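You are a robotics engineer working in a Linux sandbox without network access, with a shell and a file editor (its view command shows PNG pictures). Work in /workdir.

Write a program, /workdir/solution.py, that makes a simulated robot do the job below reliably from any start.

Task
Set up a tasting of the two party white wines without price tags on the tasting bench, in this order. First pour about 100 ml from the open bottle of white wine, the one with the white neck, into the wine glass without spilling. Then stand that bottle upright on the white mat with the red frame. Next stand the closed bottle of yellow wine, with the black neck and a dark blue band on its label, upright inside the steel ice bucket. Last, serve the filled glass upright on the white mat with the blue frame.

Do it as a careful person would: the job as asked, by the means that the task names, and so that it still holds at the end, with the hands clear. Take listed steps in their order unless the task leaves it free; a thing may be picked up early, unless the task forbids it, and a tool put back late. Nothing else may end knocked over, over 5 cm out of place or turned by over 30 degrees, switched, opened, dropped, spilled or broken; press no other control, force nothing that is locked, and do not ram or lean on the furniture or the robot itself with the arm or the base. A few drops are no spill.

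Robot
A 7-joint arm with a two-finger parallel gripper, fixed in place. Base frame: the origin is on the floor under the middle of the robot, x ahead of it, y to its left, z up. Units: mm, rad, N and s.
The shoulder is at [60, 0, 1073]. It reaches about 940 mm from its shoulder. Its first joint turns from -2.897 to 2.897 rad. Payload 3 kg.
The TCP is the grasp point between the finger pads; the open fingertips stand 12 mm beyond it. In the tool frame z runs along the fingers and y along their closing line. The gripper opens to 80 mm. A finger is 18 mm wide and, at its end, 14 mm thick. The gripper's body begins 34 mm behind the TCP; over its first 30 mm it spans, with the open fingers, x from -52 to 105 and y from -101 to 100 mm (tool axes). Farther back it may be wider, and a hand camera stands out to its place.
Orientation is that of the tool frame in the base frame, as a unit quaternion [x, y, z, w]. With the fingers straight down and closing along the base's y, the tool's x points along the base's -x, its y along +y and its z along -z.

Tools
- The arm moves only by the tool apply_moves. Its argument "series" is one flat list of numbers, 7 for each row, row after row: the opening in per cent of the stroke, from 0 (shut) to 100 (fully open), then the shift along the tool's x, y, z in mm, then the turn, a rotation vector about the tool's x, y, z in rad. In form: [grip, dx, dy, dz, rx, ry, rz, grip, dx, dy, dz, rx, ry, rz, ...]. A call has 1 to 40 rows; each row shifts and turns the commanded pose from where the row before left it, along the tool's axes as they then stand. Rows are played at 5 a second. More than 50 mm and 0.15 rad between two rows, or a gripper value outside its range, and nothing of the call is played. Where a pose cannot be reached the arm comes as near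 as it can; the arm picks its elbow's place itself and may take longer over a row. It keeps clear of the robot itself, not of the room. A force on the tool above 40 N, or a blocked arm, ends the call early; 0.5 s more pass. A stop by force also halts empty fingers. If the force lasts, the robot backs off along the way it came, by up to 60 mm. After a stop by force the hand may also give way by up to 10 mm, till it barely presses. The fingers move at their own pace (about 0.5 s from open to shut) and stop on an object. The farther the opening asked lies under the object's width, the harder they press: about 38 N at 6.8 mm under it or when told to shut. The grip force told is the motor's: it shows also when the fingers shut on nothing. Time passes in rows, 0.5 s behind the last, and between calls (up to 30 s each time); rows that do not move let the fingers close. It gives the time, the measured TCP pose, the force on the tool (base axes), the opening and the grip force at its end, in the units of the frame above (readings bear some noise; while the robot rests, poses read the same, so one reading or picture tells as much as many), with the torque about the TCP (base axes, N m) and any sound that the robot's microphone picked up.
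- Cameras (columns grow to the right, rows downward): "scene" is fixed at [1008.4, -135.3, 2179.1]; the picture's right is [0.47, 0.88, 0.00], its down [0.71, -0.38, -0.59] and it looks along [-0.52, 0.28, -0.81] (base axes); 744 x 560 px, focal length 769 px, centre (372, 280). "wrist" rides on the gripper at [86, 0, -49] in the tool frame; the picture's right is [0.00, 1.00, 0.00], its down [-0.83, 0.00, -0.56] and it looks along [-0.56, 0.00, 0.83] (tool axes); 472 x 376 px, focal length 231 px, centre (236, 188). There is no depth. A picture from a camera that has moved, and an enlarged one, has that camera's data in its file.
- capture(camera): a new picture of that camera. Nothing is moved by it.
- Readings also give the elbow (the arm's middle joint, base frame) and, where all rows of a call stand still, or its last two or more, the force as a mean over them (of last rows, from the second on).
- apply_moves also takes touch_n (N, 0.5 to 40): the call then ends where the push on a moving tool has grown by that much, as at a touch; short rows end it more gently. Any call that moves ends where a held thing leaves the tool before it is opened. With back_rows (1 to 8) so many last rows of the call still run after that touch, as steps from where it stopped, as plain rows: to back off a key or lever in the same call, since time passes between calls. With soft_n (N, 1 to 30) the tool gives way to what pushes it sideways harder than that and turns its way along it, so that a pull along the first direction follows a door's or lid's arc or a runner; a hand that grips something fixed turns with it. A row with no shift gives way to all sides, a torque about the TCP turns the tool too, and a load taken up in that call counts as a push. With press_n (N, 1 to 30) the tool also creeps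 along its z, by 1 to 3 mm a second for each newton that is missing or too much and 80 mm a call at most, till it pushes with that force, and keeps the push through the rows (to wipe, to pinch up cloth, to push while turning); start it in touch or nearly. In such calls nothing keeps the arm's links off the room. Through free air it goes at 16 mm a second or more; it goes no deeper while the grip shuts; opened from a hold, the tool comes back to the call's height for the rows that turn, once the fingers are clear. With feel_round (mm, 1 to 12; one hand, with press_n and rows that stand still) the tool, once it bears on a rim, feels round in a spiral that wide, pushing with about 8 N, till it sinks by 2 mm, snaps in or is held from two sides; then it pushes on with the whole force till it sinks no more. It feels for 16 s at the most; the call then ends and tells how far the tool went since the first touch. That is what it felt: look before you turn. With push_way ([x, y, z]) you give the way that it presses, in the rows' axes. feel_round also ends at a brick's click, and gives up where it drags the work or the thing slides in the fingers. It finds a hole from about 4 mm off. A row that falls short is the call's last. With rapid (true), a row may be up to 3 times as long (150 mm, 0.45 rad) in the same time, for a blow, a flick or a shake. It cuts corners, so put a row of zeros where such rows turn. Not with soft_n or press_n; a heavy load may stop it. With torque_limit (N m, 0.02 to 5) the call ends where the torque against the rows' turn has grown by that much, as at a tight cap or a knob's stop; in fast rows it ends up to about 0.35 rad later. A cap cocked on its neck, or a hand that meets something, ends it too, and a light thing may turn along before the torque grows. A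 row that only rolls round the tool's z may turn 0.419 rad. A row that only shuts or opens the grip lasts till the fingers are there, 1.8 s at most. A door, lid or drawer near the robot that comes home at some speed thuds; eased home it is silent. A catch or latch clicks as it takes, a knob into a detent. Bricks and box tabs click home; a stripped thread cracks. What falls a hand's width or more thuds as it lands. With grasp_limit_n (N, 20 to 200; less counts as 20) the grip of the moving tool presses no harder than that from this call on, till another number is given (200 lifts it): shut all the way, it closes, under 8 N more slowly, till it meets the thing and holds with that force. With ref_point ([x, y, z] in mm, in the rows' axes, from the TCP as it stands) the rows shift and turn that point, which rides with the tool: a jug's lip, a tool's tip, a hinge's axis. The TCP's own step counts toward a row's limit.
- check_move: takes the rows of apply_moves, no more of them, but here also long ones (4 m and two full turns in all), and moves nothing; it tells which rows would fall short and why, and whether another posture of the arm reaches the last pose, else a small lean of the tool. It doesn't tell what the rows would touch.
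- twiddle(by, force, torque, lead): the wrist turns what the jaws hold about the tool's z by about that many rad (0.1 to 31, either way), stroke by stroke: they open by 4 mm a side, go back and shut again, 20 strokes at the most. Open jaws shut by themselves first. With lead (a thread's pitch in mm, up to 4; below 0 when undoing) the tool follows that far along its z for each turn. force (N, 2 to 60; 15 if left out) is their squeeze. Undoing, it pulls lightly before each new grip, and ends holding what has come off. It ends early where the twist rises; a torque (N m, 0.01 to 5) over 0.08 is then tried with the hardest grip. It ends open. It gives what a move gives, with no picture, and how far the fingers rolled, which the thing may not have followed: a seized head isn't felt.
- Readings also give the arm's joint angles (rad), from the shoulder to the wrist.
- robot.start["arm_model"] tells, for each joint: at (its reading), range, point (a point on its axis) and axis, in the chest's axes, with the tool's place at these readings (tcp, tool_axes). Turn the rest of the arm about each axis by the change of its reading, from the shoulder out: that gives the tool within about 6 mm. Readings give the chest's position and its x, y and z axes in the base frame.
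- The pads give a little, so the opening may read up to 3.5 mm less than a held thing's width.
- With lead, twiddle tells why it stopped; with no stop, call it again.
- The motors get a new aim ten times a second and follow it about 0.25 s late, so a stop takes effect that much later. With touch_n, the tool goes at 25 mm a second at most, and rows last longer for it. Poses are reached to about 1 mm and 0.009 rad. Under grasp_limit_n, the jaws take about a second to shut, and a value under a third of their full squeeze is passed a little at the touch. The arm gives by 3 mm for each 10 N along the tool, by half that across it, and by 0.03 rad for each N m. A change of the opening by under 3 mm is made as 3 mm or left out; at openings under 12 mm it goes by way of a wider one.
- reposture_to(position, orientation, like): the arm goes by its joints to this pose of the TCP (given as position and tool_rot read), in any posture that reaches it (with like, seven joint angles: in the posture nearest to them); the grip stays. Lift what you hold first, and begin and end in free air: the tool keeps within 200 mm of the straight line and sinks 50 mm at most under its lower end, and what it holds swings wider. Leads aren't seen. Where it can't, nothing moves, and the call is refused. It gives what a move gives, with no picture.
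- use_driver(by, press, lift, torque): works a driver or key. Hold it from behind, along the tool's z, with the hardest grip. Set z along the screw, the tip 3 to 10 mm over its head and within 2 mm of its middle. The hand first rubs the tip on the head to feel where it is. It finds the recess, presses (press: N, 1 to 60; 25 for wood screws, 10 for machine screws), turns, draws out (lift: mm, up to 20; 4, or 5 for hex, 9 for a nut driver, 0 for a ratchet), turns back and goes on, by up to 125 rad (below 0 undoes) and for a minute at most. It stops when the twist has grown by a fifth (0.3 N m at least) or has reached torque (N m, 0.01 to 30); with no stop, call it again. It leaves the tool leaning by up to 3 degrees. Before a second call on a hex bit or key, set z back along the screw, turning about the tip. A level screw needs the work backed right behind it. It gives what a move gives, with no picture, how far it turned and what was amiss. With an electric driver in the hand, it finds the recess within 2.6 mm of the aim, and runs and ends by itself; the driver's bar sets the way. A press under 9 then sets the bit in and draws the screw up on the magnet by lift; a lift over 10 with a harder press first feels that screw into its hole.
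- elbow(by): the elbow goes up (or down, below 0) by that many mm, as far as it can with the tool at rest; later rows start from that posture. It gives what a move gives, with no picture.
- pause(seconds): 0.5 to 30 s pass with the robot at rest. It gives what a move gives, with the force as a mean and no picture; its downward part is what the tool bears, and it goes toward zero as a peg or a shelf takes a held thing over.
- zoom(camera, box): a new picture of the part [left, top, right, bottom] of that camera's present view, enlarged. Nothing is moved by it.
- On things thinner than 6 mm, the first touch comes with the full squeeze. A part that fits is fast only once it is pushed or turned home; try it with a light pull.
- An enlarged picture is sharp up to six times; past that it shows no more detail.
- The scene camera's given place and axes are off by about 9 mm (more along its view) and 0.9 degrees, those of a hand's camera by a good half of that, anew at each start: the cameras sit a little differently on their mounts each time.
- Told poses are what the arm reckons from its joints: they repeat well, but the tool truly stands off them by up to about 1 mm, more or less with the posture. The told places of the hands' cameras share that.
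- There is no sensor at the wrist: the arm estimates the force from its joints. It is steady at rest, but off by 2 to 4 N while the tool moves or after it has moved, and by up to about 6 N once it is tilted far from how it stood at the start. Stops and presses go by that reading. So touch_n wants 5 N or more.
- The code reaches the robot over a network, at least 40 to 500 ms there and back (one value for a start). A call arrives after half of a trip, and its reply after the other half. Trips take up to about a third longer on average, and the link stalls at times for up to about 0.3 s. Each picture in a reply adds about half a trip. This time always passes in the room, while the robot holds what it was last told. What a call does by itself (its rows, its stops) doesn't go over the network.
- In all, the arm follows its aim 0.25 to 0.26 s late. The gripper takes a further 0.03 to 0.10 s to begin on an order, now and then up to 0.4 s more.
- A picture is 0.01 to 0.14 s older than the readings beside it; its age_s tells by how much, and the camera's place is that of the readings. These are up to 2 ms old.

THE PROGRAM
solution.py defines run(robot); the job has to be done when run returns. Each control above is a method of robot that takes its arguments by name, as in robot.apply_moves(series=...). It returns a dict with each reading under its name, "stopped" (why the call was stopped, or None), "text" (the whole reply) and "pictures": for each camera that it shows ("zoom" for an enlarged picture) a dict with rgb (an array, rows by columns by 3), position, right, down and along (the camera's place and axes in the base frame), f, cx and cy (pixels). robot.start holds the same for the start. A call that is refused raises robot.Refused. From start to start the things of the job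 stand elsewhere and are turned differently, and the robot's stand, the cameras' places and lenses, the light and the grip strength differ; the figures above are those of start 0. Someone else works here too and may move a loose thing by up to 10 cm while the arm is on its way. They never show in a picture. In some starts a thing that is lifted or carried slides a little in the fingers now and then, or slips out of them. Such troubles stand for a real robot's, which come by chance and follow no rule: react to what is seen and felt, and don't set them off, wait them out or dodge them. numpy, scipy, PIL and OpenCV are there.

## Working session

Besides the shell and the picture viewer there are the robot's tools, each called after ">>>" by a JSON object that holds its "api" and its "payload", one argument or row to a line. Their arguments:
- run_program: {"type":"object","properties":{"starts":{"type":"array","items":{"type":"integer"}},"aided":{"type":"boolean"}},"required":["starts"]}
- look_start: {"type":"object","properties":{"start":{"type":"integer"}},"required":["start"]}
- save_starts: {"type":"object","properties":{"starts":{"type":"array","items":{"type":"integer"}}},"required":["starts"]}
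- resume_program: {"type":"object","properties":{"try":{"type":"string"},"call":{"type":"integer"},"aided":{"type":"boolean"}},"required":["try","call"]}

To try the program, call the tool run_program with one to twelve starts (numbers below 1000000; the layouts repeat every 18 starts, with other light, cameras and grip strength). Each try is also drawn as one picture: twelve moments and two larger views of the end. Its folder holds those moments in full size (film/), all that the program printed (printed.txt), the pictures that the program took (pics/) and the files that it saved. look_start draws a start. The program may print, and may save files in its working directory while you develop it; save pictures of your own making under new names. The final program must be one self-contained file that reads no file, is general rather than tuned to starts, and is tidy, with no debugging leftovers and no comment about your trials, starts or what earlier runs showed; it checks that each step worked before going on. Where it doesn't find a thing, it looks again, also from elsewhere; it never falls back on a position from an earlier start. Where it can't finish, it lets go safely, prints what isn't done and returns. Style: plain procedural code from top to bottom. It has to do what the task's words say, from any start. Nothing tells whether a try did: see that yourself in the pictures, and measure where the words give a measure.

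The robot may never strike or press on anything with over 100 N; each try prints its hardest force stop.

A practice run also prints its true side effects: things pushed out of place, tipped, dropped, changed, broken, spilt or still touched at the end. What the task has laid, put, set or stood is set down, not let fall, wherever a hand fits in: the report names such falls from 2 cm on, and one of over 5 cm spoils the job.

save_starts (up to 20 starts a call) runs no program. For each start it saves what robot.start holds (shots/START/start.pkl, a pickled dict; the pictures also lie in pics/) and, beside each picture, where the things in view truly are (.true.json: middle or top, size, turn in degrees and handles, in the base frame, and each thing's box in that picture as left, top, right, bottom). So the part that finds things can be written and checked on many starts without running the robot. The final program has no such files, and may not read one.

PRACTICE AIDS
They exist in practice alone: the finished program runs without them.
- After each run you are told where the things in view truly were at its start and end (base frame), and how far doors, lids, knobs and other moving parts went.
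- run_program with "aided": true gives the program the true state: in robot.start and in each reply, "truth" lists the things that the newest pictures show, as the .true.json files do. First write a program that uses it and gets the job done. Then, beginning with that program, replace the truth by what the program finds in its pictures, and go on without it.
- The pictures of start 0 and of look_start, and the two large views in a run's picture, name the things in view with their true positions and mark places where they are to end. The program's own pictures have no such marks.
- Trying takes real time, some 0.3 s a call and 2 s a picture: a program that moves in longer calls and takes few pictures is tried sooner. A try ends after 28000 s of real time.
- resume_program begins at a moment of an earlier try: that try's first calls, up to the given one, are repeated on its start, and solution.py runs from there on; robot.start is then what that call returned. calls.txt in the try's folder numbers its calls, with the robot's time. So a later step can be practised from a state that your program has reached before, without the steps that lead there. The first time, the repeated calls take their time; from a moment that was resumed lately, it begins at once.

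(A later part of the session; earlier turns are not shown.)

```bash
cd /workdir && ls && wc -l src/*.py && cat mk.sh && cat dev/sm.sh && ls runs | tail -12
```

```text
dev
mk.sh
pics
runs
shots
solution.py
src
src_old1
start0
   53 src/1_head.py
  121 src/2_arm.py
  225 src/3_vision.py
  183 src/4_look.py
  173 src/5_plan.py
  434 src/6_job.py
 1189 total
#!/bin/sh
cd /workdir; cat src/[1-6]_*.py > solution.py; [ "$1" = final ] || cat dev/trace.py >> solution.py
[ "$1" = inject ] && sed -i 's/^INJECT=0/INJECT=1/' solution.py
python -c "exec(open('solution.py').read())"; rm -f trace.txt; python -m pyflakes solution.py 2>/dev/null | head
#!/bin/sh
# summary of pours
for d in runs/$1_start*; do echo -n "${d##*start}: "; awk '/flow tilt/{t=$3;r=$7} /^   seen/{ if ($4!=0 || $2!="None") printf "%.1f/%s/%s/%s ",t,r,$4,$2}' $d/trace.txt | sed 's/None/-/g'; echo; done
018_start49
018_start50
018_start51
018_start53
019_start54
019_start55
019_start56
019_start59
019_start61
019_start68
019_start70
019_start71
```

```bash
cd /workdir && cat src/6_job.py
```

```text
# ---------------------------------------------------------------- moving

EMPTY = 3.0                     # opening under which the fingers hold nothing


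def note(job, reply):
    """Keep a reply's readings, and raise if the load has gone."""
    job.reading = reply
    if job.load is not None and reply["width"] < EMPTY:
        raise Trouble(f"the {job.load.name} slipped out of the fingers")
    return reply


def send(job, places, attitudes, **options):
    """One call that takes the tool from where it stands through these places and attitudes."""
    place, axes = tool_pose(job)
    series = []
    for next_place, next_axes in zip(places, attitudes):
        twist = Rotation.from_matrix(axes.T @ next_axes).as_rotvec()
        series += [float(value) for value in (job.opening / 0.8, *axes.T @ (next_place - place), *twist)]
        place, axes = next_place, next_axes
    return job.robot.apply_moves(series=series, **options)


def play(job, path, **options):
    """One call through a list of poses."""
    path = np.array(path)
    reply = send(job, path[:, :3], attitude(path[:, 3:]), **options)
    job.pose = np.concatenate([reply["position"], path[-1, 3:]])
    return note(job, reply)


def move(job, *route, pace=40.0, **options):
    """Go through the poses of a route, easing in and out of each leg; pace is the longest row."""
    for goal in route:
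        for _ in range(3):
            place, axes = tool_pose(job)
            start = np.concatenate([place, angles_near(axes, job.pose[3:])])
            start[3] += np.round((goal[3] - start[3]) / (2 * np.pi)) * 2 * np.pi
            rows = max(np.linalg.norm(goal[:3] - place) / pace, np.linalg.norm(goal[3:] - start[3:]) / (pace / 320))
            count = min(int(rows * np.pi / 2) + 1, 40)
            shares = (1 - np.cos(np.arange(1, count + 1) / count * np.pi)) / 2
            reply = play(job, start + shares[:, None] * (goal - start), **options)
            if reply["stopped"] or np.linalg.norm(job.pose[:3] - goal[:3]) < 5:
                break
        if reply["stopped"] or np.linalg.norm(job.pose[:3] - goal[:3]) >= 5:
            raise Trouble(f"a move ended early: {reply['stopped'] or 'out of reach'}")


def angles_near(axes, angles):
    """Azimuth, pitch and roll of these tool axes, counted the same way round as angles."""
    exact = Rotation.from_matrix(axes @ LEVEL_TOOL.T).as_euler("ZYX")
    return angles + (exact - angles + np.pi) % (2 * np.pi) - np.pi


def set_fingers(job, opening, steps=1, **options):
    series = []
    for job.opening in np.linspace(job.reading["width"], opening, steps + 1)[1:]:
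        series += [float(job.opening / 0.8), 0, 0, 0, 0, 0, 0]
    note(job, job.robot.apply_moves(series=series + series[-7:] * 2, **options))


def reposture(job, pose, q):
    """Go by the joints, in short stages that stay over all things, to a high pose in the posture q."""
    for stage in np.linspace(joints(job), q, int(abs(q - joints(job)).max() / 1.2) + 2)[1:]:
        path = np.linspace(joints(job), stage, 25)[1:]
        places, axes, _, _ = forward(job.arm, path)
        middles, radii, parts = robot_balls(job.arm, path, job.opening)
        lowest = (middles[..., 2] - radii)[:, parts == "hand"].min(1)
        places += np.maximum(job.bench + 400 - lowest, 0)[:, None] * UP
        try:
            reply = job.robot.reposture_to(position=places[-1].tolist(), like=stage.tolist(),
                                           orientation=Rotation.from_matrix(axes[-1]).as_quat().tolist())
        except job.robot.Refused:
            reply = send(job, places, axes)
        if note(job, reply)["stopped"] or np.linalg.norm(reply["position"] - places[-1]) > 20:
            raise Trouble("the arm could not change its posture")
    job.pose = pose.copy()


def overlook(job, point, slant=0.0):
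    """Hold the wrist camera high over the bench, looking at point from the robot's side turned by slant."""
    psi = polar(point)[1] + slant
    out = point[:2] - SHOULDER - 170 * heading(psi)[:2]
    out *= np.clip(np.linalg.norm(out), 330, 470) / np.linalg.norm(out)
    pose = poses(np.append(SHOULDER + out, job.bench + 460), psi + np.pi, np.pi / 2)
    bearing = polar(pose)[1]
    seed = np.array([[bearing, -0.2, 0, 1.7, 0, 1.7, (bearing - psi + np.pi) % (2 * np.pi) - np.pi]])
    reposture(job, pose, solve(job.arm, seed, pose[None, :3], attitude(pose[None, 3:]), 20)[0][0])


# ---------------------------------------------------------------- the survey

def sight_mats(job, whole, guesses):
    """Close looks at the mats from a view's camera, where they are guessed to be or else seem to be in it."""
    sightings = []
    for name in MATS:
        guess = guesses[name] if name in guesses else find_mat(job, [whole], name, ahead(job), 750)[1]
        for view in close_ups(job, name, guess, 45, [whole.camera]):
            score, foot, yaw = find_mat(job, [view], name, guess, 60)
            if score > GOOD_MAT:
                sightings.append((view, name, foot, yaw))
                guesses.setdefault(name, foot)
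    return sightings


def ahead(job):
    """The middle of the space that the arm can work in."""
    return np.array([400.0, 150.0, job.bench])


def survey(job):
    """Calibrate the cameras on the mats' frames, then find the things."""
    job.at, guesses = {}, {}
    views = [capture(job, "wrist"), capture(job, "scene")]
    sightings = sight_mats(job, views[1], guesses)
    for k, slant in enumerate((-1.1, 0.0, 1.1, 0.5, -0.5, 1.4, -1.4)):
        middle = np.mean(list(guesses.values()), 0) if guesses else np.append(SHOULDER, job.bench) + 550 * heading(0.6 + slant)
        overlook(job, middle, slant)
        views.append(capture(job, "wrist"))
        sightings += sight_mats(job, views[-1], guesses)
        counts = [sum(name == seen and view.camera == "wrist" for view, seen, *_ in sightings) for name in MATS]
        if k >= 2 and min(counts) >= 2:
            break
    if min(counts) == 0:
        raise Trouble("a mat was not found")
    sightings += sight_mats(job, capture(job, "scene"), guesses)
    if calibrate(job, sightings) > 1.0:
        raise Trouble("the cameras disagree about the mats")
    middle = (job.at["red mat"] + job.at["blue mat"]) / 2
    for name in SHAPES:
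        found = search(job, views, name, middle, 700)
        for swing in (-0.5, 0.5, 0.0, -0.9):
            if not found:
                overlook(job, np.append(SHOULDER, job.bench) + 620 * heading(polar(middle)[1] + swing))
                views += [capture(job, "wrist"), capture(job, "scene")]
                found = search(job, views, name, middle, 700)
        if not found:
            raise Trouble(f"the {name} was not found")
    feet = [job.at[name] for name in SHAPES if name != "bucket"]
    job.spots = [(one + other) / 2 for k, one in enumerate(feet) for other in feet[k:]]


def find_again(job, name):
    """See a thing from above, from several sides if need be."""
    for slant in (0.0, -1.0, 1.0):
        overlook(job, job.at[name], slant)
        if recheck(job, name):
            return
    if not search(job, [capture(job, "wrist"), capture(job, "scene")], name, job.at[name], 400):
        raise Trouble(f"the {name} is not to be seen standing")


# ---------------------------------------------------------------- picking and placing

def withdraw(job):
    """Open the fingers, draw them back from what stands between them, and rise."""
    if job.load is not None:
        opening, job.load = job.load.grasp.opening, None
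        set_fingers(job, opening, 4)
    nearest = min(np.linalg.norm(job.at[name][:2] - job.pose[:2]) for name in SHAPES if name != "bucket")
    move(job, backed(job.pose, np.clip(STAND_OFF + 10 - nearest, 0, STAND_OFF)), pace=14)
    move(job, *way_up(job, job.pose))


def pick(job, load, plan, goal):
    """Take a thing by the planned route. False if things turn out to stand otherwise than planned."""
    perch, above, before, hold = plan.route
    reposture(job, perch, plan.entry)
    job.opening = load.grasp.opening
    move(job, above)
    if changed(job, goal):
        move(job, perch)
        return False
    move(job, before)
    if changed(job, goal):
        move(job, above, perch)
        return False
    hold = poses(job.at[load.name], hold[3], hold[4], tip=load.foot)
    move(job, backed(hold))
    move(job, hold, pace=12)
    job.load = load
    set_fingers(job, 0.0)
    if abs(job.reading["width"] - load.grasp.width) > 6:
        withdraw(job)
        raise Trouble(f"the fingers did not close on the {load.name}")
    return True


def touch_down(job, down):
    """Lower the load until the bench bears it: at the expected height, or else twice at the same one."""
    felt = np.inf
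    for _ in range(6):
        note(job, job.robot.pause(seconds=0.8))
        heights = np.arange(job.pose[2] - 1.2, down[2] - 16, -1.2)[:40]
        if not len(heights):
            break
        if play(job, [at_height(down, z) for z in heights], touch_n=6)["stopped"]:
            if job.pose[2] < down[2] + 6 or felt - job.pose[2] < 2.5:
                return
            felt = job.pose[2]
    raise Trouble(f"the {job.load.name} met nothing to stand on")


def spot_for(job, goal):
    """Where a thing's foot is when it stands at the goal."""
    return job.at[goal] + (BUCKET_FLOOR if goal == "bucket" else MAT_TOP) * UP


def put(job, goal=None, spot=None):
    """Carry the load to its goal, or to a free spot, set it down and withdraw."""
    load = job.load
    for _ in range(5):
        plan = plan_place(job, joints(job), job.pose, load, spot_for(job, goal) if goal else spot, goal)
        if plan.cost >= LIMIT:
            raise Trouble(f"no room to set the {load.name} down")
        _, lifted, over, down = plan.route
        move(job, lifted, pace=25)
        if changed(job, goal):
            continue
        move(job, over, pace=25)
        if changed(job, goal):
            continue
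        measured = measure_load(job)
        spot = spot_for(job, goal) if goal else spot
        move(job, poses(spot + 65 * UP, down[3], upright_pitch(load), tip=load.foot), pace=25)
        if not changed(job, goal):
            break
        move(job, over, pace=25)
    else:
        raise Trouble("things keep moving")
    measured |= measure_load(job)
    spot = spot_for(job, goal) if goal else spot
    down = poses(spot, down[3], upright_pitch(load), tip=load.foot)
    move(job, at_height(down, down[2] + (25 if measured else 65)), pace=15)
    touch_down(job, down)
    job.at[load.name] = spot
    withdraw(job)
    find_again(job, load.name)


def free_spots(job, name):
    """Places on the bench where a thing may stand for a while."""
    return [spot for spot in job.spots
            if all(np.linalg.norm(spot - foot) > (190 if other == "bucket" else 120)
                   for other, foot in job.at.items() if other != name)]


def park(job):
    """Set the load down where it came from or on a free spot, whichever leaves the most room."""
    spots = [job.at[job.load.name], *free_spots(job, job.load.name)]
    put(job, spot=min(spots, key=lambda spot: plan_place(job, joints(job), job.pose, job.load, spot).cost))


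def choose(job, load, goal, pouring):
    """How to take a thing, and the free spot to take it to first if the direct way is too tight, else None."""
    plan = plan_step(job, load, spot_for(job, goal), goal, pouring)
    best, stage = plan.total, None
    for spot in free_spots(job, load.name):
        if best > 2 * TIGHT + 3 * pouring and np.linalg.norm(spot - job.at[load.name]) > 60:
            first = plan_step(job, load, spot)
            if first.total + TIGHT < min(best, LIMIT):
                there = SimpleNamespace(**{**vars(job), "at": {**job.at, load.name: spot}})
                total = first.total + TIGHT + plan_step(there, load, spot_for(job, goal), goal, pouring).total
                if total < best:
                    best, plan, stage = total, first, spot
    if best >= LIMIT:
        raise Trouble(f"no room to handle the {load.name}")
    return plan, stage


def take(job, name, grasp, goal, pouring=False):
    """Get a thing into the hand in such a way that it can go to its goal."""
    for _ in range(6):
        load = held(name, grasp)
        plan, stage = choose(job, load, goal, pouring)
        if pick(job, load, plan, goal):
            if stage is None:
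                return
            put(job, spot=stage)
    raise Trouble(f"the {name} could not be taken")


def bring(job, name, grasp, goal):
    """Stand a thing at its goal and see that it is there."""
    if job.load is None:
        take(job, name, grasp, goal)
    put(job, goal)
    recheck(job, goal)
    if np.linalg.norm(job.at[name][:2] - job.at[goal][:2]) > (35 if goal == "bucket" else 20):
        raise Trouble(f"the {name} did not get to the {goal}")
    job.settled += [name, goal]


# ---------------------------------------------------------------- pouring

SERVING = 100.0
NEWTONS_PER_ML = 0.00973
# What one more degree of tilt lets out of the bottle at most, from these tilts on.
TILT_DEGREES, TILT_YIELDS = (68, 74, 78, 81, 84), (8, 14, 25, 37, 45)


def weigh_flow(job):
    """The ml a second that leave the bottle, from its loss of weight while the arm rests.

    The force reading jumps whenever the arm stirs, so only readings with a steady level force count.
    """
    steady = []
    for _ in range(12):
        reply = note(job, job.robot.pause(seconds=0.5))
        now = np.array([*reply["mean force"], reply["time_s"]])
        steady = [then for then in steady if np.linalg.norm(then[:2] - now[:2]) < 0.09] + [now]
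        if len(steady) > 2 and steady[-1][3] - steady[0][3] > 3.0:
            break
    _, _, weights, times = np.array(steady).T
    return np.polyfit(times, weights, 1)[0] / NEWTONS_PER_ML if len(steady) > 2 else 0.0


def dose(job, azimuth, side):
    """From the first tilt, tip the bottle on in steps until the glass holds a serving; then tip it back.

    The level in the glass counts where it shows, else the weight that the bottle has lost.
    """
    before = wall_colours(job)
    tilt, flow, amount = POUR_TILTS[0], 0.0, 0.0
    while tilt < POUR_TILTS[-1] and job.poured + 1.5 * flow < SERVING - 4:
        began = job.reading["time_s"]
        missing = min(SERVING - job.poured - 4 * flow, 45)
        if missing > 3:
            tilt += np.radians(min(missing / np.interp(np.degrees(tilt) + 0.5, TILT_DEGREES, TILT_YIELDS), 3))
            play(job, [over_glass(job, job.load, azimuth, side * tilt)])
        trickle, flow = max(amount, 0), weigh_flow(job)
        amount = flow * (job.reading["time_s"] - began)
        if job.poured or flow > 2.0:
            job.poured += amount if job.poured else amount + trickle
        seen = wine_seen(job, before)
        if seen is not None and -45 < seen - job.poured < 70:
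            job.poured = seen
    job.poured += 1.5 * max(flow, 0)
    play(job, [over_glass(job, job.load, azimuth, side * angle) for angle in tilt - np.radians([4, 8, 12, 15])])
    note(job, job.robot.pause(seconds=1.5))


def pour(job):
    """Bring the held bottle over the glass and pour what is missing of a serving."""
    load = job.load
    for _ in range(5):
        plan = plan_pour(job, joints(job), job.pose, load)
        if plan.cost >= LIMIT:
            raise Trouble("no room to pour")
        _, lifted, over = plan.route
        move(job, lifted, pace=25)
        if changed(job, "glass"):
            continue
        measure_load(job)
        move(job, over, pace=25)
        if changed(job, "glass"):
            continue
        measure_load(job)
        move(job, over_glass(job, load, over[3], plan.side * POUR_TILTS[0]), pace=25)
        if not changed(job, "glass"):
            break
        move(job, over, pace=25)
    else:
        raise Trouble("things keep moving")
    measure_load(job)
    move(job, over_glass(job, load, over[3], plan.side * POUR_TILTS[0]), pace=15)
    dose(job, over[3], plan.side)
    move(job, over, pace=25)


def serve_wine(job):
    """Take the open bottle and pour from it; it stays in the hand if it can go on to its mat from there."""
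    if job.poured < SERVING - 10:
        take(job, "open bottle", BODY, "red mat", pouring=True)
        pour(job)
        if job.poured < SERVING - 10:
            raise Trouble("too little wine came out")
        if plan_place(job, joints(job), job.pose, job.load, spot_for(job, "red mat"), "red mat").cost > TIGHT:
            park(job)


# ---------------------------------------------------------------- the job

TRIES = 4
STEPS = (
    ("find the things", survey),
    ("pour the wine", serve_wine),
    ("stand the open bottle on the red mat", bring, "open bottle", NECK, "red mat"),
    ("stand the closed bottle in the bucket", bring, "closed bottle", NECK, "bucket"),
    ("serve the glass on the blue mat", bring, "glass", STEM, "blue mat"),
)


def free_hand(job):
    """Set down what is held, and bring the hand up clear of all things."""
    if job.load is not None and job.reading["width"] > EMPTY:
        height = job.bench + CARRY_HEIGHTS[1] + job.load.grasp.height
        move(job, at_height(job.pose, max(job.pose[2], height)) * [1, 1, 1, 1, 1, 0], pace=25)
        park(job)
    elif job.load is not None:
        job.at[job.load.name] = np.append(job.pose[:2], job.bench)
        withdraw(job)
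    elif job.spots and job.reading["position"][2] < job.bench + 390:
        withdraw(job)


def attempt(job, step, *arguments):
    """Carry out a step. After a setback free the hand, look at everything afresh and begin the step again."""
    for left in reversed(range(TRIES)):
        try:
            return step(job, *arguments)
        except (Trouble, job.robot.Refused) as trouble:
            print(f"Setback: {trouble}.")
            free_hand(job)
            if not left:
                raise
        for name in loose_things(job) if job.spots else []:
            find_again(job, name)


def run(robot):
    job = SimpleNamespace(
        robot=robot, reading=robot.start, arm=arm_model(robot.start), pose=None, opening=80.0, load=None,
        eye=np.array(robot.start["pictures"]["scene"]["position"]), fix={"wrist": np.zeros(6), "scene": np.zeros(6)},
        bench=BENCH_GUESS, at={}, spots=[], settled=[], doubted=[], poured=0.0)
    for done, (_, step, *arguments) in enumerate(STEPS):
        try:
            attempt(job, step, *arguments)
        except (Trouble, robot.Refused) as trouble:
            print(f"Stopped, as {trouble}. Not done: " + "; ".join(what for what, *_ in STEPS[done:]) + ".")
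            return
    print(f"Done: about {job.poured:.0f} ml poured, both bottles and the glass in their places.")
```

```bash
cd /workdir && cat src/1_head.py src/2_arm.py src/3_vision.py
```

```text
"""Wine tasting: pour 100 ml, then set the two bottles and the glass in their places.

Lengths are in mm, angles in rad, volumes in ml. Heights of shapes count from their foot.
"""
from types import SimpleNamespace

import cv2
import numpy as np
from scipy.ndimage import gaussian_filter1d
from scipy.optimize import least_squares
from scipy.spatial.transform import Rotation

UP = np.array([0.0, 0.0, 1.0])
BENCH_GUESS = 930.0             # first guess of the bench's height; the survey measures it
MAT_FRAME = 39.05               # from a mat's middle to the middle of its printed frame
MAT_TOP = 1.5
BUCKET_FLOOR = 4.0
MATS = ("red mat", "blue mat")

# profile: (height, radius) of the outline. rings: (height, radius, half angle of the visible arc).
# The fine ones show only from near. solids: (radius, top) of cylinders that enclose the thing.
SHAPES = {
    "bucket": dict(
        profile=[(0, 77.5), (175, 88.7), (190, 89.0)],
        levels=[*range(15, 170, 20)],
        rings=[(189, 90.0, np.pi), (0, 78.0, 1.2)],
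        solids=[(104, 192)]),
    "open bottle": dict(
        profile=[(6, 37.3), (186, 37.3), (200, 34.5), (210, 27.5), (218, 20.0), (226, 16.0),
                 (238, 14.8), (275, 15.0), (277, 12.6), (293, 12.6)],
        levels=[*range(12, 190, 16), 196, 205, 214, 232, 243, 250, 257, 264, 271, 283, 289],
        rings=[(2, 36.0, 1.2), (239, 15.0, 1.2), (276, 15.0, 1.2), (293, 12.0, np.pi)],
        solids=[(37.5, 205), (28, 222), (16, 294)]),
    "closed bottle": dict(
        profile=[(6, 37.3), (184, 37.3), (200, 33.0), (210, 26.0), (220, 17.5), (228, 15.0),
                 (238, 14.6), (296, 14.8)],
        levels=[*range(12, 190, 16), 196, 205, 214, 232, *range(242, 295, 7)],
        rings=[(2, 36.0, 1.2), (238, 14.6, 1.2), (296, 11.5, np.pi)],
        solids=[(37.5, 205), (28, 222), (16, 297)]),
    "glass": dict(
        profile=[(15, 3.8), (82, 3.8), (90, 10.0), (100, 20.0), (110, 29.0), (120, 35.0), (130, 38.5),
                 (140, 39.8), (150, 39.4), (160, 38.2), (170, 37.0), (185, 35.0), (205, 31.5)],
        levels=[*range(114, 200, 8)],
        rings=[(205, 31.0, np.pi)],
        fine_levels=[25, 35, 45, 55, 65, 75, 98, 106],
        fine_rings=[(1.5, 37.0, np.pi)],
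        solids=[(41, 206)]),
}


class Trouble(Exception):
    """A step can't be done as things stand, or didn't work."""


# ---------------------------------------------------------------- the arm's model

# Balls (x, y, z, radius) that enclose the hand and the wrist, in the tool frame.
HAND_BALLS = np.array(
    [(0, y, -55, 23) for y in np.linspace(-81, 81, 7)]
    + [(0, y, -80, 33) for y in np.linspace(-74, 74, 5)]
    + [(0, 100, -95, 20), (0, 70, -125, 25), (10, -75, -130, 35), (-33, 0, -52, 20), (55, 0, -78, 16),
       (90, 0, -62, 22), (0, 0, -120, 47), (0, 0, -160, 47), (0, 0, -200, 51), (0, 0, -235, 51)], float)
# Balls (back along the forearm, out along the wrist's axis, radius), from the wrist's middle.
FOREARM_BALLS = np.array(
    [(0, -15, 52), (0, 30, 54), (0, 78, 54), (60, 80, 48), (125, 72, 46), (190, 45, 58), (255, 0, 62),
     (320, 0, 62), (384, 0, 62)], float)
MAST = (-166.0, 169.0, 28.0)    # x, y and radius of the camera mast on the robot's stand
SHOULDER = np.array([60.0, 0.0])
LEVEL_TOOL = np.array([[0.0, 0.0, 1.0], [0.0, -1.0, 0.0], [1.0, 0.0, 0.0]])


def turn(vector):
    return Rotation.from_rotvec(vector).as_matrix()


def heading(angle):
    """Level unit vector(s) with this azimuth."""
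    return np.stack([np.cos(angle), np.sin(angle), np.zeros_like(angle)], -1)


def attitude(angles):
    """Tool axes for (azimuth, pitch, roll): fingers along the azimuth and pitched down, the camera on top."""
    return Rotation.from_euler("ZYX", angles).as_matrix() @ LEVEL_TOOL


def poses(point, azimuth, pitch=0.0, roll=0.0, tip=(0.0, 0.0, 0.0)):
    """Tool pose(s) (x, y, z, azimuth, pitch, roll) that put the tool frame's point tip at point."""
    angles = np.stack(np.broadcast_arrays(azimuth, pitch, roll), -1).astype(float)
    return np.concatenate([point - attitude(angles) @ np.array(tip, float), angles], -1)


def at_height(pose, z):
    """The same pose(s) at another height."""
    pose = np.array(pose, float)
    pose[..., 2] = z
    return pose


def polar(point):
    """Level distance and azimuth of point(s) from the shoulder."""
    x, y = np.moveaxis(point[..., :2] - SHOULDER, -1, 0)
    return np.hypot(x, y), np.arctan2(y, x)


def arm_model(start):
    model, chest = start["arm_model"], np.array(start["chest position"], float)
    axes = np.array(model["axis"], float)
    axes /= np.linalg.norm(axes, axis=1, keepdims=True)
    return SimpleNamespace(
        at=np.array(model["at"]), range=np.array(model["range"]), points=np.array(model["point"]) + chest,
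        axes=axes, skews=np.array([np.cross(np.eye(3), a) for a in axes]), tcp=np.array(model["tcp"]) + chest,
        tool=Rotation.from_matrix(np.array(model["tool_axes"]).T).as_matrix())


def forward(arm, q):
    """For rows of joint angles: the TCP, the tool's axes, and each joint's point and axis."""
    rot, shift = np.tile(np.eye(3), (len(q), 1, 1)), np.zeros((len(q), 3))
    points, axes = [], []
    for i, skew in enumerate(arm.skews):
        points.append(rot @ arm.points[i] + shift)
        axes.append(rot @ arm.axes[i])
        angle = (q[:, i] - arm.at[i])[:, None, None]
        rot = rot @ (np.eye(3) + np.sin(angle) * skew + (1 - np.cos(angle)) * (skew @ skew))
        shift = points[-1] - rot @ arm.points[i]
    return rot @ arm.tcp + shift, rot @ arm.tool, np.stack(points, 1), np.stack(axes, 1)


def solve(arm, q, place, rot, rounds, relax=0.0):
    """Joint angles near q for the tool pose(s), and how far each still misses.

    With relax, the spare freedom draws the joints away from their limits.
    """
    middle, half = arm.range.mean(1), np.ptp(arm.range, axis=1) / 2
    for k in range(rounds + 1):
        tcp, tool, points, axes = forward(arm, q)
        twist = Rotation.from_matrix(rot @ tool.transpose(0, 2, 1)).as_rotvec()
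        miss = np.hstack([(place - tcp) / 300, twist])
        if k == rounds:
            return q, np.linalg.norm(miss, axis=1)
        jac = np.concatenate([np.cross(axes, tcp[:, None] - points) / 300, axes], 2)
        inverse = jac @ np.linalg.inv(jac.transpose(0, 2, 1) @ jac + 1e-3 * np.eye(6))
        pull = -(relax if k < rounds - 3 else 0.0) * ((q - middle) / half) ** 3
        step = pull + (inverse @ (miss[..., None] - jac.transpose(0, 2, 1) @ pull[..., None]))[..., 0]
        step *= np.minimum(1, 0.4 / (np.abs(step).max(1, keepdims=True) + 1e-9))
        q = np.clip(q + step, arm.range[:, 0], arm.range[:, 1])


def shape_balls(name):
    """Heights and radii of balls on a thing's axis that fill its outline."""
    heights, radii = np.array(SHAPES[name]["profile"]).T
    if name == "bucket":
        return np.array([70.0, 100.0, 130.0]), np.array([78.0, 88.0, 90.0])
    if name == "glass":
        return np.array([5.0, 60.0, 135.0, 175.0]), np.array([37.0, 8.0, 41.0, 38.0])
    at = np.array([20, 45, 70, 95, 120, 145, 165, 183, 222, 240, 260, 280], float)
    return at, np.interp(at, heights, radii)


def robot_balls(arm, q, width, load=None):
    """Balls round the robot for rows of joint angles: middles, radii and the part that each is of."""
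    tcp, tool, points, axes = forward(arm, q)
    fingers = [(0, side * (width / 2 + out), z, 12) for side in (-1, 1) for out, z in ((8, 1), (14, -20))]
    riding, parts = np.vstack([HAND_BALLS, fingers]), ["hand"] * (len(HAND_BALLS) + 4)
    if load is not None:
        heights, radii = shape_balls(load.name)
        riding = np.vstack([riding, np.column_stack([load.foot + heights[:, None] * load.axis, radii])])
        parts += ["load"] * len(radii)
    forearm = (points[:, 4:5] - FOREARM_BALLS[:, :1] * axes[:, 4:5] + FOREARM_BALLS[:, 1:2] * axes[:, 5:6])
    upper = points[:, 1:2] + np.array([[0], [0.3], [0.6], [0.85]]) * (points[:, 2:3] - points[:, 1:2])
    elbow = points[:, 3:4] + np.array([[-35], [35]]) * axes[:, 3:4]
    middles = np.concatenate([tcp[:, None] + riding[:, :3] @ tool.transpose(0, 2, 1), forearm, upper, elbow], 1)
    radii = np.concatenate([riding[:, 3], FOREARM_BALLS[:, 2], [85, 68, 62, 60, 60, 60]])
    return middles, radii, np.array(parts + ["arm"] * (len(radii) - len(parts)))


# ---------------------------------------------------------------- pictures

def make_view(job, picture, camera):
    """A picture with its camera's data and the robot's own bulk at that time."""
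    middles, radii, parts = robot_balls(job.arm, joints(job)[None], job.reading["width"], job.load)
    return SimpleNamespace(
        camera=camera, rgb=np.asarray(picture["rgb"], np.float32), origin=np.array(picture["position"], float),
        axes=np.column_stack([picture["right"], picture["down"], picture["along"]]), f=picture["f"],
        centre=np.array([picture["cx"], picture["cy"]]) - 0.5, balls=np.column_stack([middles[0], radii]),
        owners=np.where(parts == "load", job.load.name if job.load else "", "robot"))


def frame(job, view):
    """The camera's place and axes, corrected for how it sits on its mount."""
    fix = job.fix[view.camera]
    return view.origin + view.axes @ fix[:3], view.axes @ turn(fix[3:])


def project(job, view, points):
    """Pixels and depths of points."""
    origin, axes = frame(job, view)
    local = (points - origin.astype(points.dtype)) @ axes.astype(points.dtype)
    depth = np.maximum(local[..., 2], 1.0)
    return local[..., :2] * (view.f / depth)[..., None] + view.centre.astype(points.dtype), depth


def rays(job, view, pixels):
    """The camera's place and, for each pixel, the step along its ray per unit of depth."""
    origin, axes = frame(job, view)
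    flat = (pixels - view.centre) / view.f
    return origin, np.concatenate([flat, np.ones_like(flat[..., :1])], -1) @ axes.T


def sample(image, pixels):
    """An image's values at an (n, m, 2) array of pixels; zero outside it."""
    return cv2.remap(image, np.ascontiguousarray(pixels, np.float32), None, cv2.INTER_LINEAR)


def free_depth(job, view, but):
    """For each pixel, the depth of the robot or of a solid thing other than the one named."""
    balls = [view.balls[view.owners != but]]
    for name, foot in job.at.items():
        if name not in (but, "glass", *MATS, *view.owners):
            heights, radii = shape_balls(name)
            balls.append(np.column_stack([foot + heights[:, None] * UP, radii]))
    balls = np.vstack(balls)
    rows, columns = view.rgb.shape[:2]
    pixels = np.stack(np.meshgrid(np.arange(1.5, columns, 4), np.arange(1.5, rows, 4)), -1)
    origin, steps = rays(job, view, pixels)
    length = np.linalg.norm(steps, axis=-1, keepdims=True)
    offsets = balls[:, :3] - origin
    outside = (offsets ** 2).sum(1) - (balls[:, 3] + 2) ** 2
    along = steps / length @ offsets.T
    depth = np.where((along > 0) & (outside > 0) & (along ** 2 > outside), along / length, 1e4).min(-1)
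    depth = cv2.resize(depth.astype(np.float32), (columns, rows), interpolation=cv2.INTER_NEAREST)
    depth[:2] = depth[-2:] = depth[:, :2] = depth[:, -2:] = 0
    return depth


# ---------------------------------------------------------------- mats and calibration

def frame_colour(rgb, name):
    """How strongly each pixel has the colour of this mat's frame."""
    red, green, blue = np.moveaxis(np.log(rgb + 12), -1, 0)
    return red - green if name == "red mat" else blue - red


def find_mat(job, views, name, middle, span):
    """The best match for a mat within span of middle: its score, foot and yaw."""
    ticks = np.arange(-span - 50, span + 51, 2, dtype=np.float32)
    x, y = np.meshgrid(middle[0] + ticks, middle[1] + ticks)
    plane = np.stack([x, y, np.full_like(x, job.bench + MAT_TOP)], -1).astype(np.float32)
    ridges, seen = np.zeros(x.shape, np.float32), np.zeros(x.shape, np.float32)
    for view in views:
        pixels, depth = project(job, view, plane)
        rgb = sample(view.rgb, pixels)
        visible = sample(free_depth(job, view, name), pixels) > depth
        tint = cv2.morphologyEx(frame_colour(rgb, name), cv2.MORPH_TOPHAT, np.ones((7, 7)))
        dark = cv2.morphologyEx(np.log(rgb[..., 1] + 12), cv2.MORPH_BLACKHAT, np.ones((7, 7)))
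        ridges += np.clip(np.minimum(tint, dark) / 0.25 - 0.2, 0, 1) * visible
        seen += visible
    u, v = np.meshgrid(np.arange(-60, 61, 2), np.arange(-60, 61, 2))
    best = (0.0, np.append(middle[:2], job.bench), 0.0)
    for yaw in np.radians(np.arange(0, 90, 5)):
        reach = np.maximum(abs(u * np.cos(yaw) + v * np.sin(yaw)), abs(v * np.cos(yaw) - u * np.sin(yaw)))
        band = (abs(reach - MAT_FRAME) < 2).astype(np.float32)
        beside = (abs(abs(reach - MAT_FRAME) - 7.5) < 1.5).astype(np.float32)
        band, beside = band / band.sum(), beside / beside.sum()
        score = cv2.filter2D(ridges, -1, band - beside) / np.maximum(cv2.filter2D(seen, -1, band), 0.5)
        score = score[25:-25, 25:-25]
        i, j = np.unravel_index(score.argmax(), score.shape)
        if score[i, j] > best[0]:
            best = (float(score[i, j]), np.array([x[0, j + 25], y[i + 25, 0], job.bench], float), yaw)
    return best


def frame_pixels(job, view, name, foot, yaw):
    """Pixels on the middle line of a mat's frame, and the azimuth of the side that each is on."""
    sides = np.repeat(yaw + np.arange(4) * np.pi / 2, 9)
    along = np.tile(np.linspace(-26, 26, 9), 4)[:, None]
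    across = MAT_FRAME + np.arange(-10, 10.01, 0.2)
    points = foot + MAT_TOP * UP + along * heading(sides + np.pi / 2)
    pixels, depth = project(job, view, points[:, None] + across[:, None] * heading(sides)[:, None])
    visible = (sample(free_depth(job, view, name), pixels) > depth).all(1)
    shade = gaussian_filter1d(np.log(sample(view.rgb, pixels)[..., 1] + 12), 3, axis=1)
    dip = gaussian_filter1d(np.minimum(shade[:, :-44], shade[:, 44:]) - shade[:, 22:-22], 2, axis=1)
    good = visible & (dip.max(1) > 0.25)
    return pixels[np.arange(len(sides)), dip.argmax(1) + 22][good], sides[good]


def calibrate(job, sightings):
    """Fit both cameras' mounting errors, the bench's height and the mats to (view, mat, foot, yaw) sightings."""
    marks = [(view, MATS.index(name), *frame_pixels(job, view, name, foot, yaw)) for view, name, foot, yaw in sightings]
    first = [next((*foot[:2], yaw) for _, seen, foot, yaw in sightings if seen == name) for name in MATS]

    def misfit(values):
        job.fix = {"wrist": values[:6], "scene": values[6:12]}
        errors = [values[:12] / np.repeat([4, 0.008, 10, 0.016], 3) * 0.3, [(values[12] - BENCH_GUESS) * 0.3]]
        for view, k, pixels, sides in marks:
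            x, y, yaw = values[13 + 3 * k:16 + 3 * k]
            origin, steps = rays(job, view, pixels)
            points = origin + steps * ((values[12] + MAT_TOP - origin[2]) / steps[:, 2:])
            outward = heading(yaw + np.round((sides - yaw) / (np.pi / 2)) * np.pi / 2)
            errors.append((((points - [x, y, 0]) * outward).sum(1) - MAT_FRAME) / 3)
        return np.concatenate(errors)

    values = np.concatenate([np.zeros(12), [job.bench], *first])
    for loss, scale in (("soft_l1", 1.0), ("cauchy", 0.3)):
        values = least_squares(misfit, values, loss=loss, f_scale=scale, x_scale="jac").x
    error = 3 * np.median(abs(misfit(values)[13:]))
    job.bench = values[12]
    for k, name in enumerate(MATS):
        job.at[name] = np.array([*values[13 + 3 * k:15 + 3 * k], job.bench])
    return error


# ---------------------------------------------------------------- round things

def outline(name, eyes, near):
    """In a thing's own frame: points on its outline as seen from each of the eyes, and normals across it."""
    shape = SHAPES[name]
    heights, radii = np.array(shape["profile"]).T
    z = np.tile(shape["levels"] + near * shape.get("fine_levels", []), 2).astype(float)
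    r = np.interp(z, heights, radii)
    slope = (np.interp(z + 1, heights, radii) - np.interp(z - 1, heights, radii)) / 2
    facing = np.arctan2(eyes[:, 1:2], eyes[:, :1])
    cosine = (r + slope * (eyes[:, 2:] - z)) / np.hypot(eyes[:, :1], eyes[:, 1:2])
    outward = heading(facing + np.repeat([-1, 1], len(z) // 2) * np.arccos(np.clip(cosine, -1, 1)))
    points = [outward * r[:, None] + z[:, None] * UP]
    normals = [(outward - slope[:, None] * UP) * (abs(cosine) < 1)[..., None]]
    for height, radius, arc in shape["rings"] + near * shape.get("fine_rings", []):
        count = int(arc * np.sqrt(radius) * 1.4)
        angles = facing + (np.arange(count) + 0.5 - count / 2) * 2 * arc / count
        points.append(heading(angles) * radius + height * UP)
        normals.append(np.cross(heading(angles + np.pi / 2), points[-1] - eyes[:, None]))
    return np.concatenate(points, 1), np.concatenate(normals, 1)


def edge_field(view, blur):
    """Strength and doubled direction of the edges round each pixel, saturating at clear edges."""
    image = cv2.GaussianBlur(np.log(view.rgb + 15), (0, 0), max(0.6, 0.35 * blur))
    gx, gy = cv2.Sobel(image, -1, 1, 0) / 8, cv2.Sobel(image, -1, 0, 1) / 8
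    tensor = np.stack([(gx * gx - gy * gy).sum(-1), (2 * gx * gy).sum(-1), (gx * gx + gy * gy).sum(-1)], -1)
    tensor = cv2.GaussianBlur(tensor, (0, 0), blur)
    return tensor[..., :2] / (tensor[..., 2:] + (0.08 / max(blur, 1.0)) ** 2)


def colour_cues(name, rgb):
    """(heights on the axis, map of the pixels that suit the thing there) for a bottle's colours."""
    red, green, blue = np.moveaxis(cv2.GaussianBlur(rgb, (0, 0), 1.0), -1, 0)
    bright, dull = np.maximum(np.maximum(red, green), blue), np.minimum(np.minimum(red, green), blue)
    if name == "open bottle":
        return [((30, 60, 90, 120, 150, 180, 200), (green > 0.8 * red) & (blue < 0.55 * green) & (green > 20)),
                ((246, 254, 262), (dull > 0.6 * bright) & (bright > 60))]
    if name == "closed bottle":
        return [((30, 60, 90, 120, 150, 180), (green < 0.85 * red) & (blue < 0.5 * green) & (red > 35)),
                ((245, 255, 265, 275), (bright < 75) & (bright - dull < 25))]
    return []


def match(job, views, name, feet, tolerance, stances=np.eye(3)):
    """How well the views show the thing at each of the feet, and how many whole views' worth that rests on.

    The rows of a stance are the thing's own axes.
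    """
    total, seen = np.zeros(len(feet)), np.zeros(len(feet))
    stances = np.broadcast_to(stances, (len(feet), 3, 3))
    for view in views:
        origin, axes = frame(job, view)
        distance = np.linalg.norm((feet + 150 * stances[:, 2]).mean(0) - origin)
        field = edge_field(view, max(0.8, max(tolerance / distance, 0.001) * view.f))
        free, cues = free_depth(job, view, name), colour_cues(name, view.rgb)
        for first in range(0, len(feet), 4000):
            part = slice(first, first + 4000)
            foot, stance = feet[part, None], stances[part]
            points, normals = outline(name, ((origin - foot) * stance).sum(-1), bool(distance < 300))
            pixels, depth = project(job, view, foot + points @ stance)
            nx, ny, _ = np.moveaxis(normals @ (stance @ axes), -1, 0)
            visible = (sample(free, pixels) > depth) & (nx * nx + ny * ny > 1e-9)
            edges = sample(field, pixels)
            fit = (edges[..., 0] * (nx * nx - ny * ny) + edges[..., 1] * 2 * nx * ny) / (nx * nx + ny * ny + 1e-9)
            score = (fit * visible).mean(1)
            for heights, suits in cues:
                pixels, depth = project(job, view, foot + np.array(heights)[:, None] * stance[:, 2:])
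                hits = (sample(suits.astype(np.float32), pixels) - 0.6) * (sample(free, pixels) > depth)
                score += 0.25 * hits.mean(1)
            total[part] += score
            seen[part] += visible.mean(1)
    return total, seen


def grid(middle, span, step):
    """Level grid of places within span of middle."""
    ticks = np.arange(-span, span + step / 2, step)
    offsets = np.stack(np.meshgrid(ticks, ticks, [0.0]), -1).reshape(-1, 3)
    return middle + offsets[np.linalg.norm(offsets, axis=1) <= span]



def far_wall(foot, eye, levels, count):
    """Points on arcs at these levels on the wall of the glass that is farthest from eye."""
    angles = np.arctan2(*(foot - eye)[1::-1]) + np.linspace(-1.1, 1.1, count)
    radii = np.interp(levels, *np.array(SHAPES["glass"]["profile"]).T) - 1.5
    return foot + levels[:, None, None] * UP + radii[:, None, None] * heading(angles)
```

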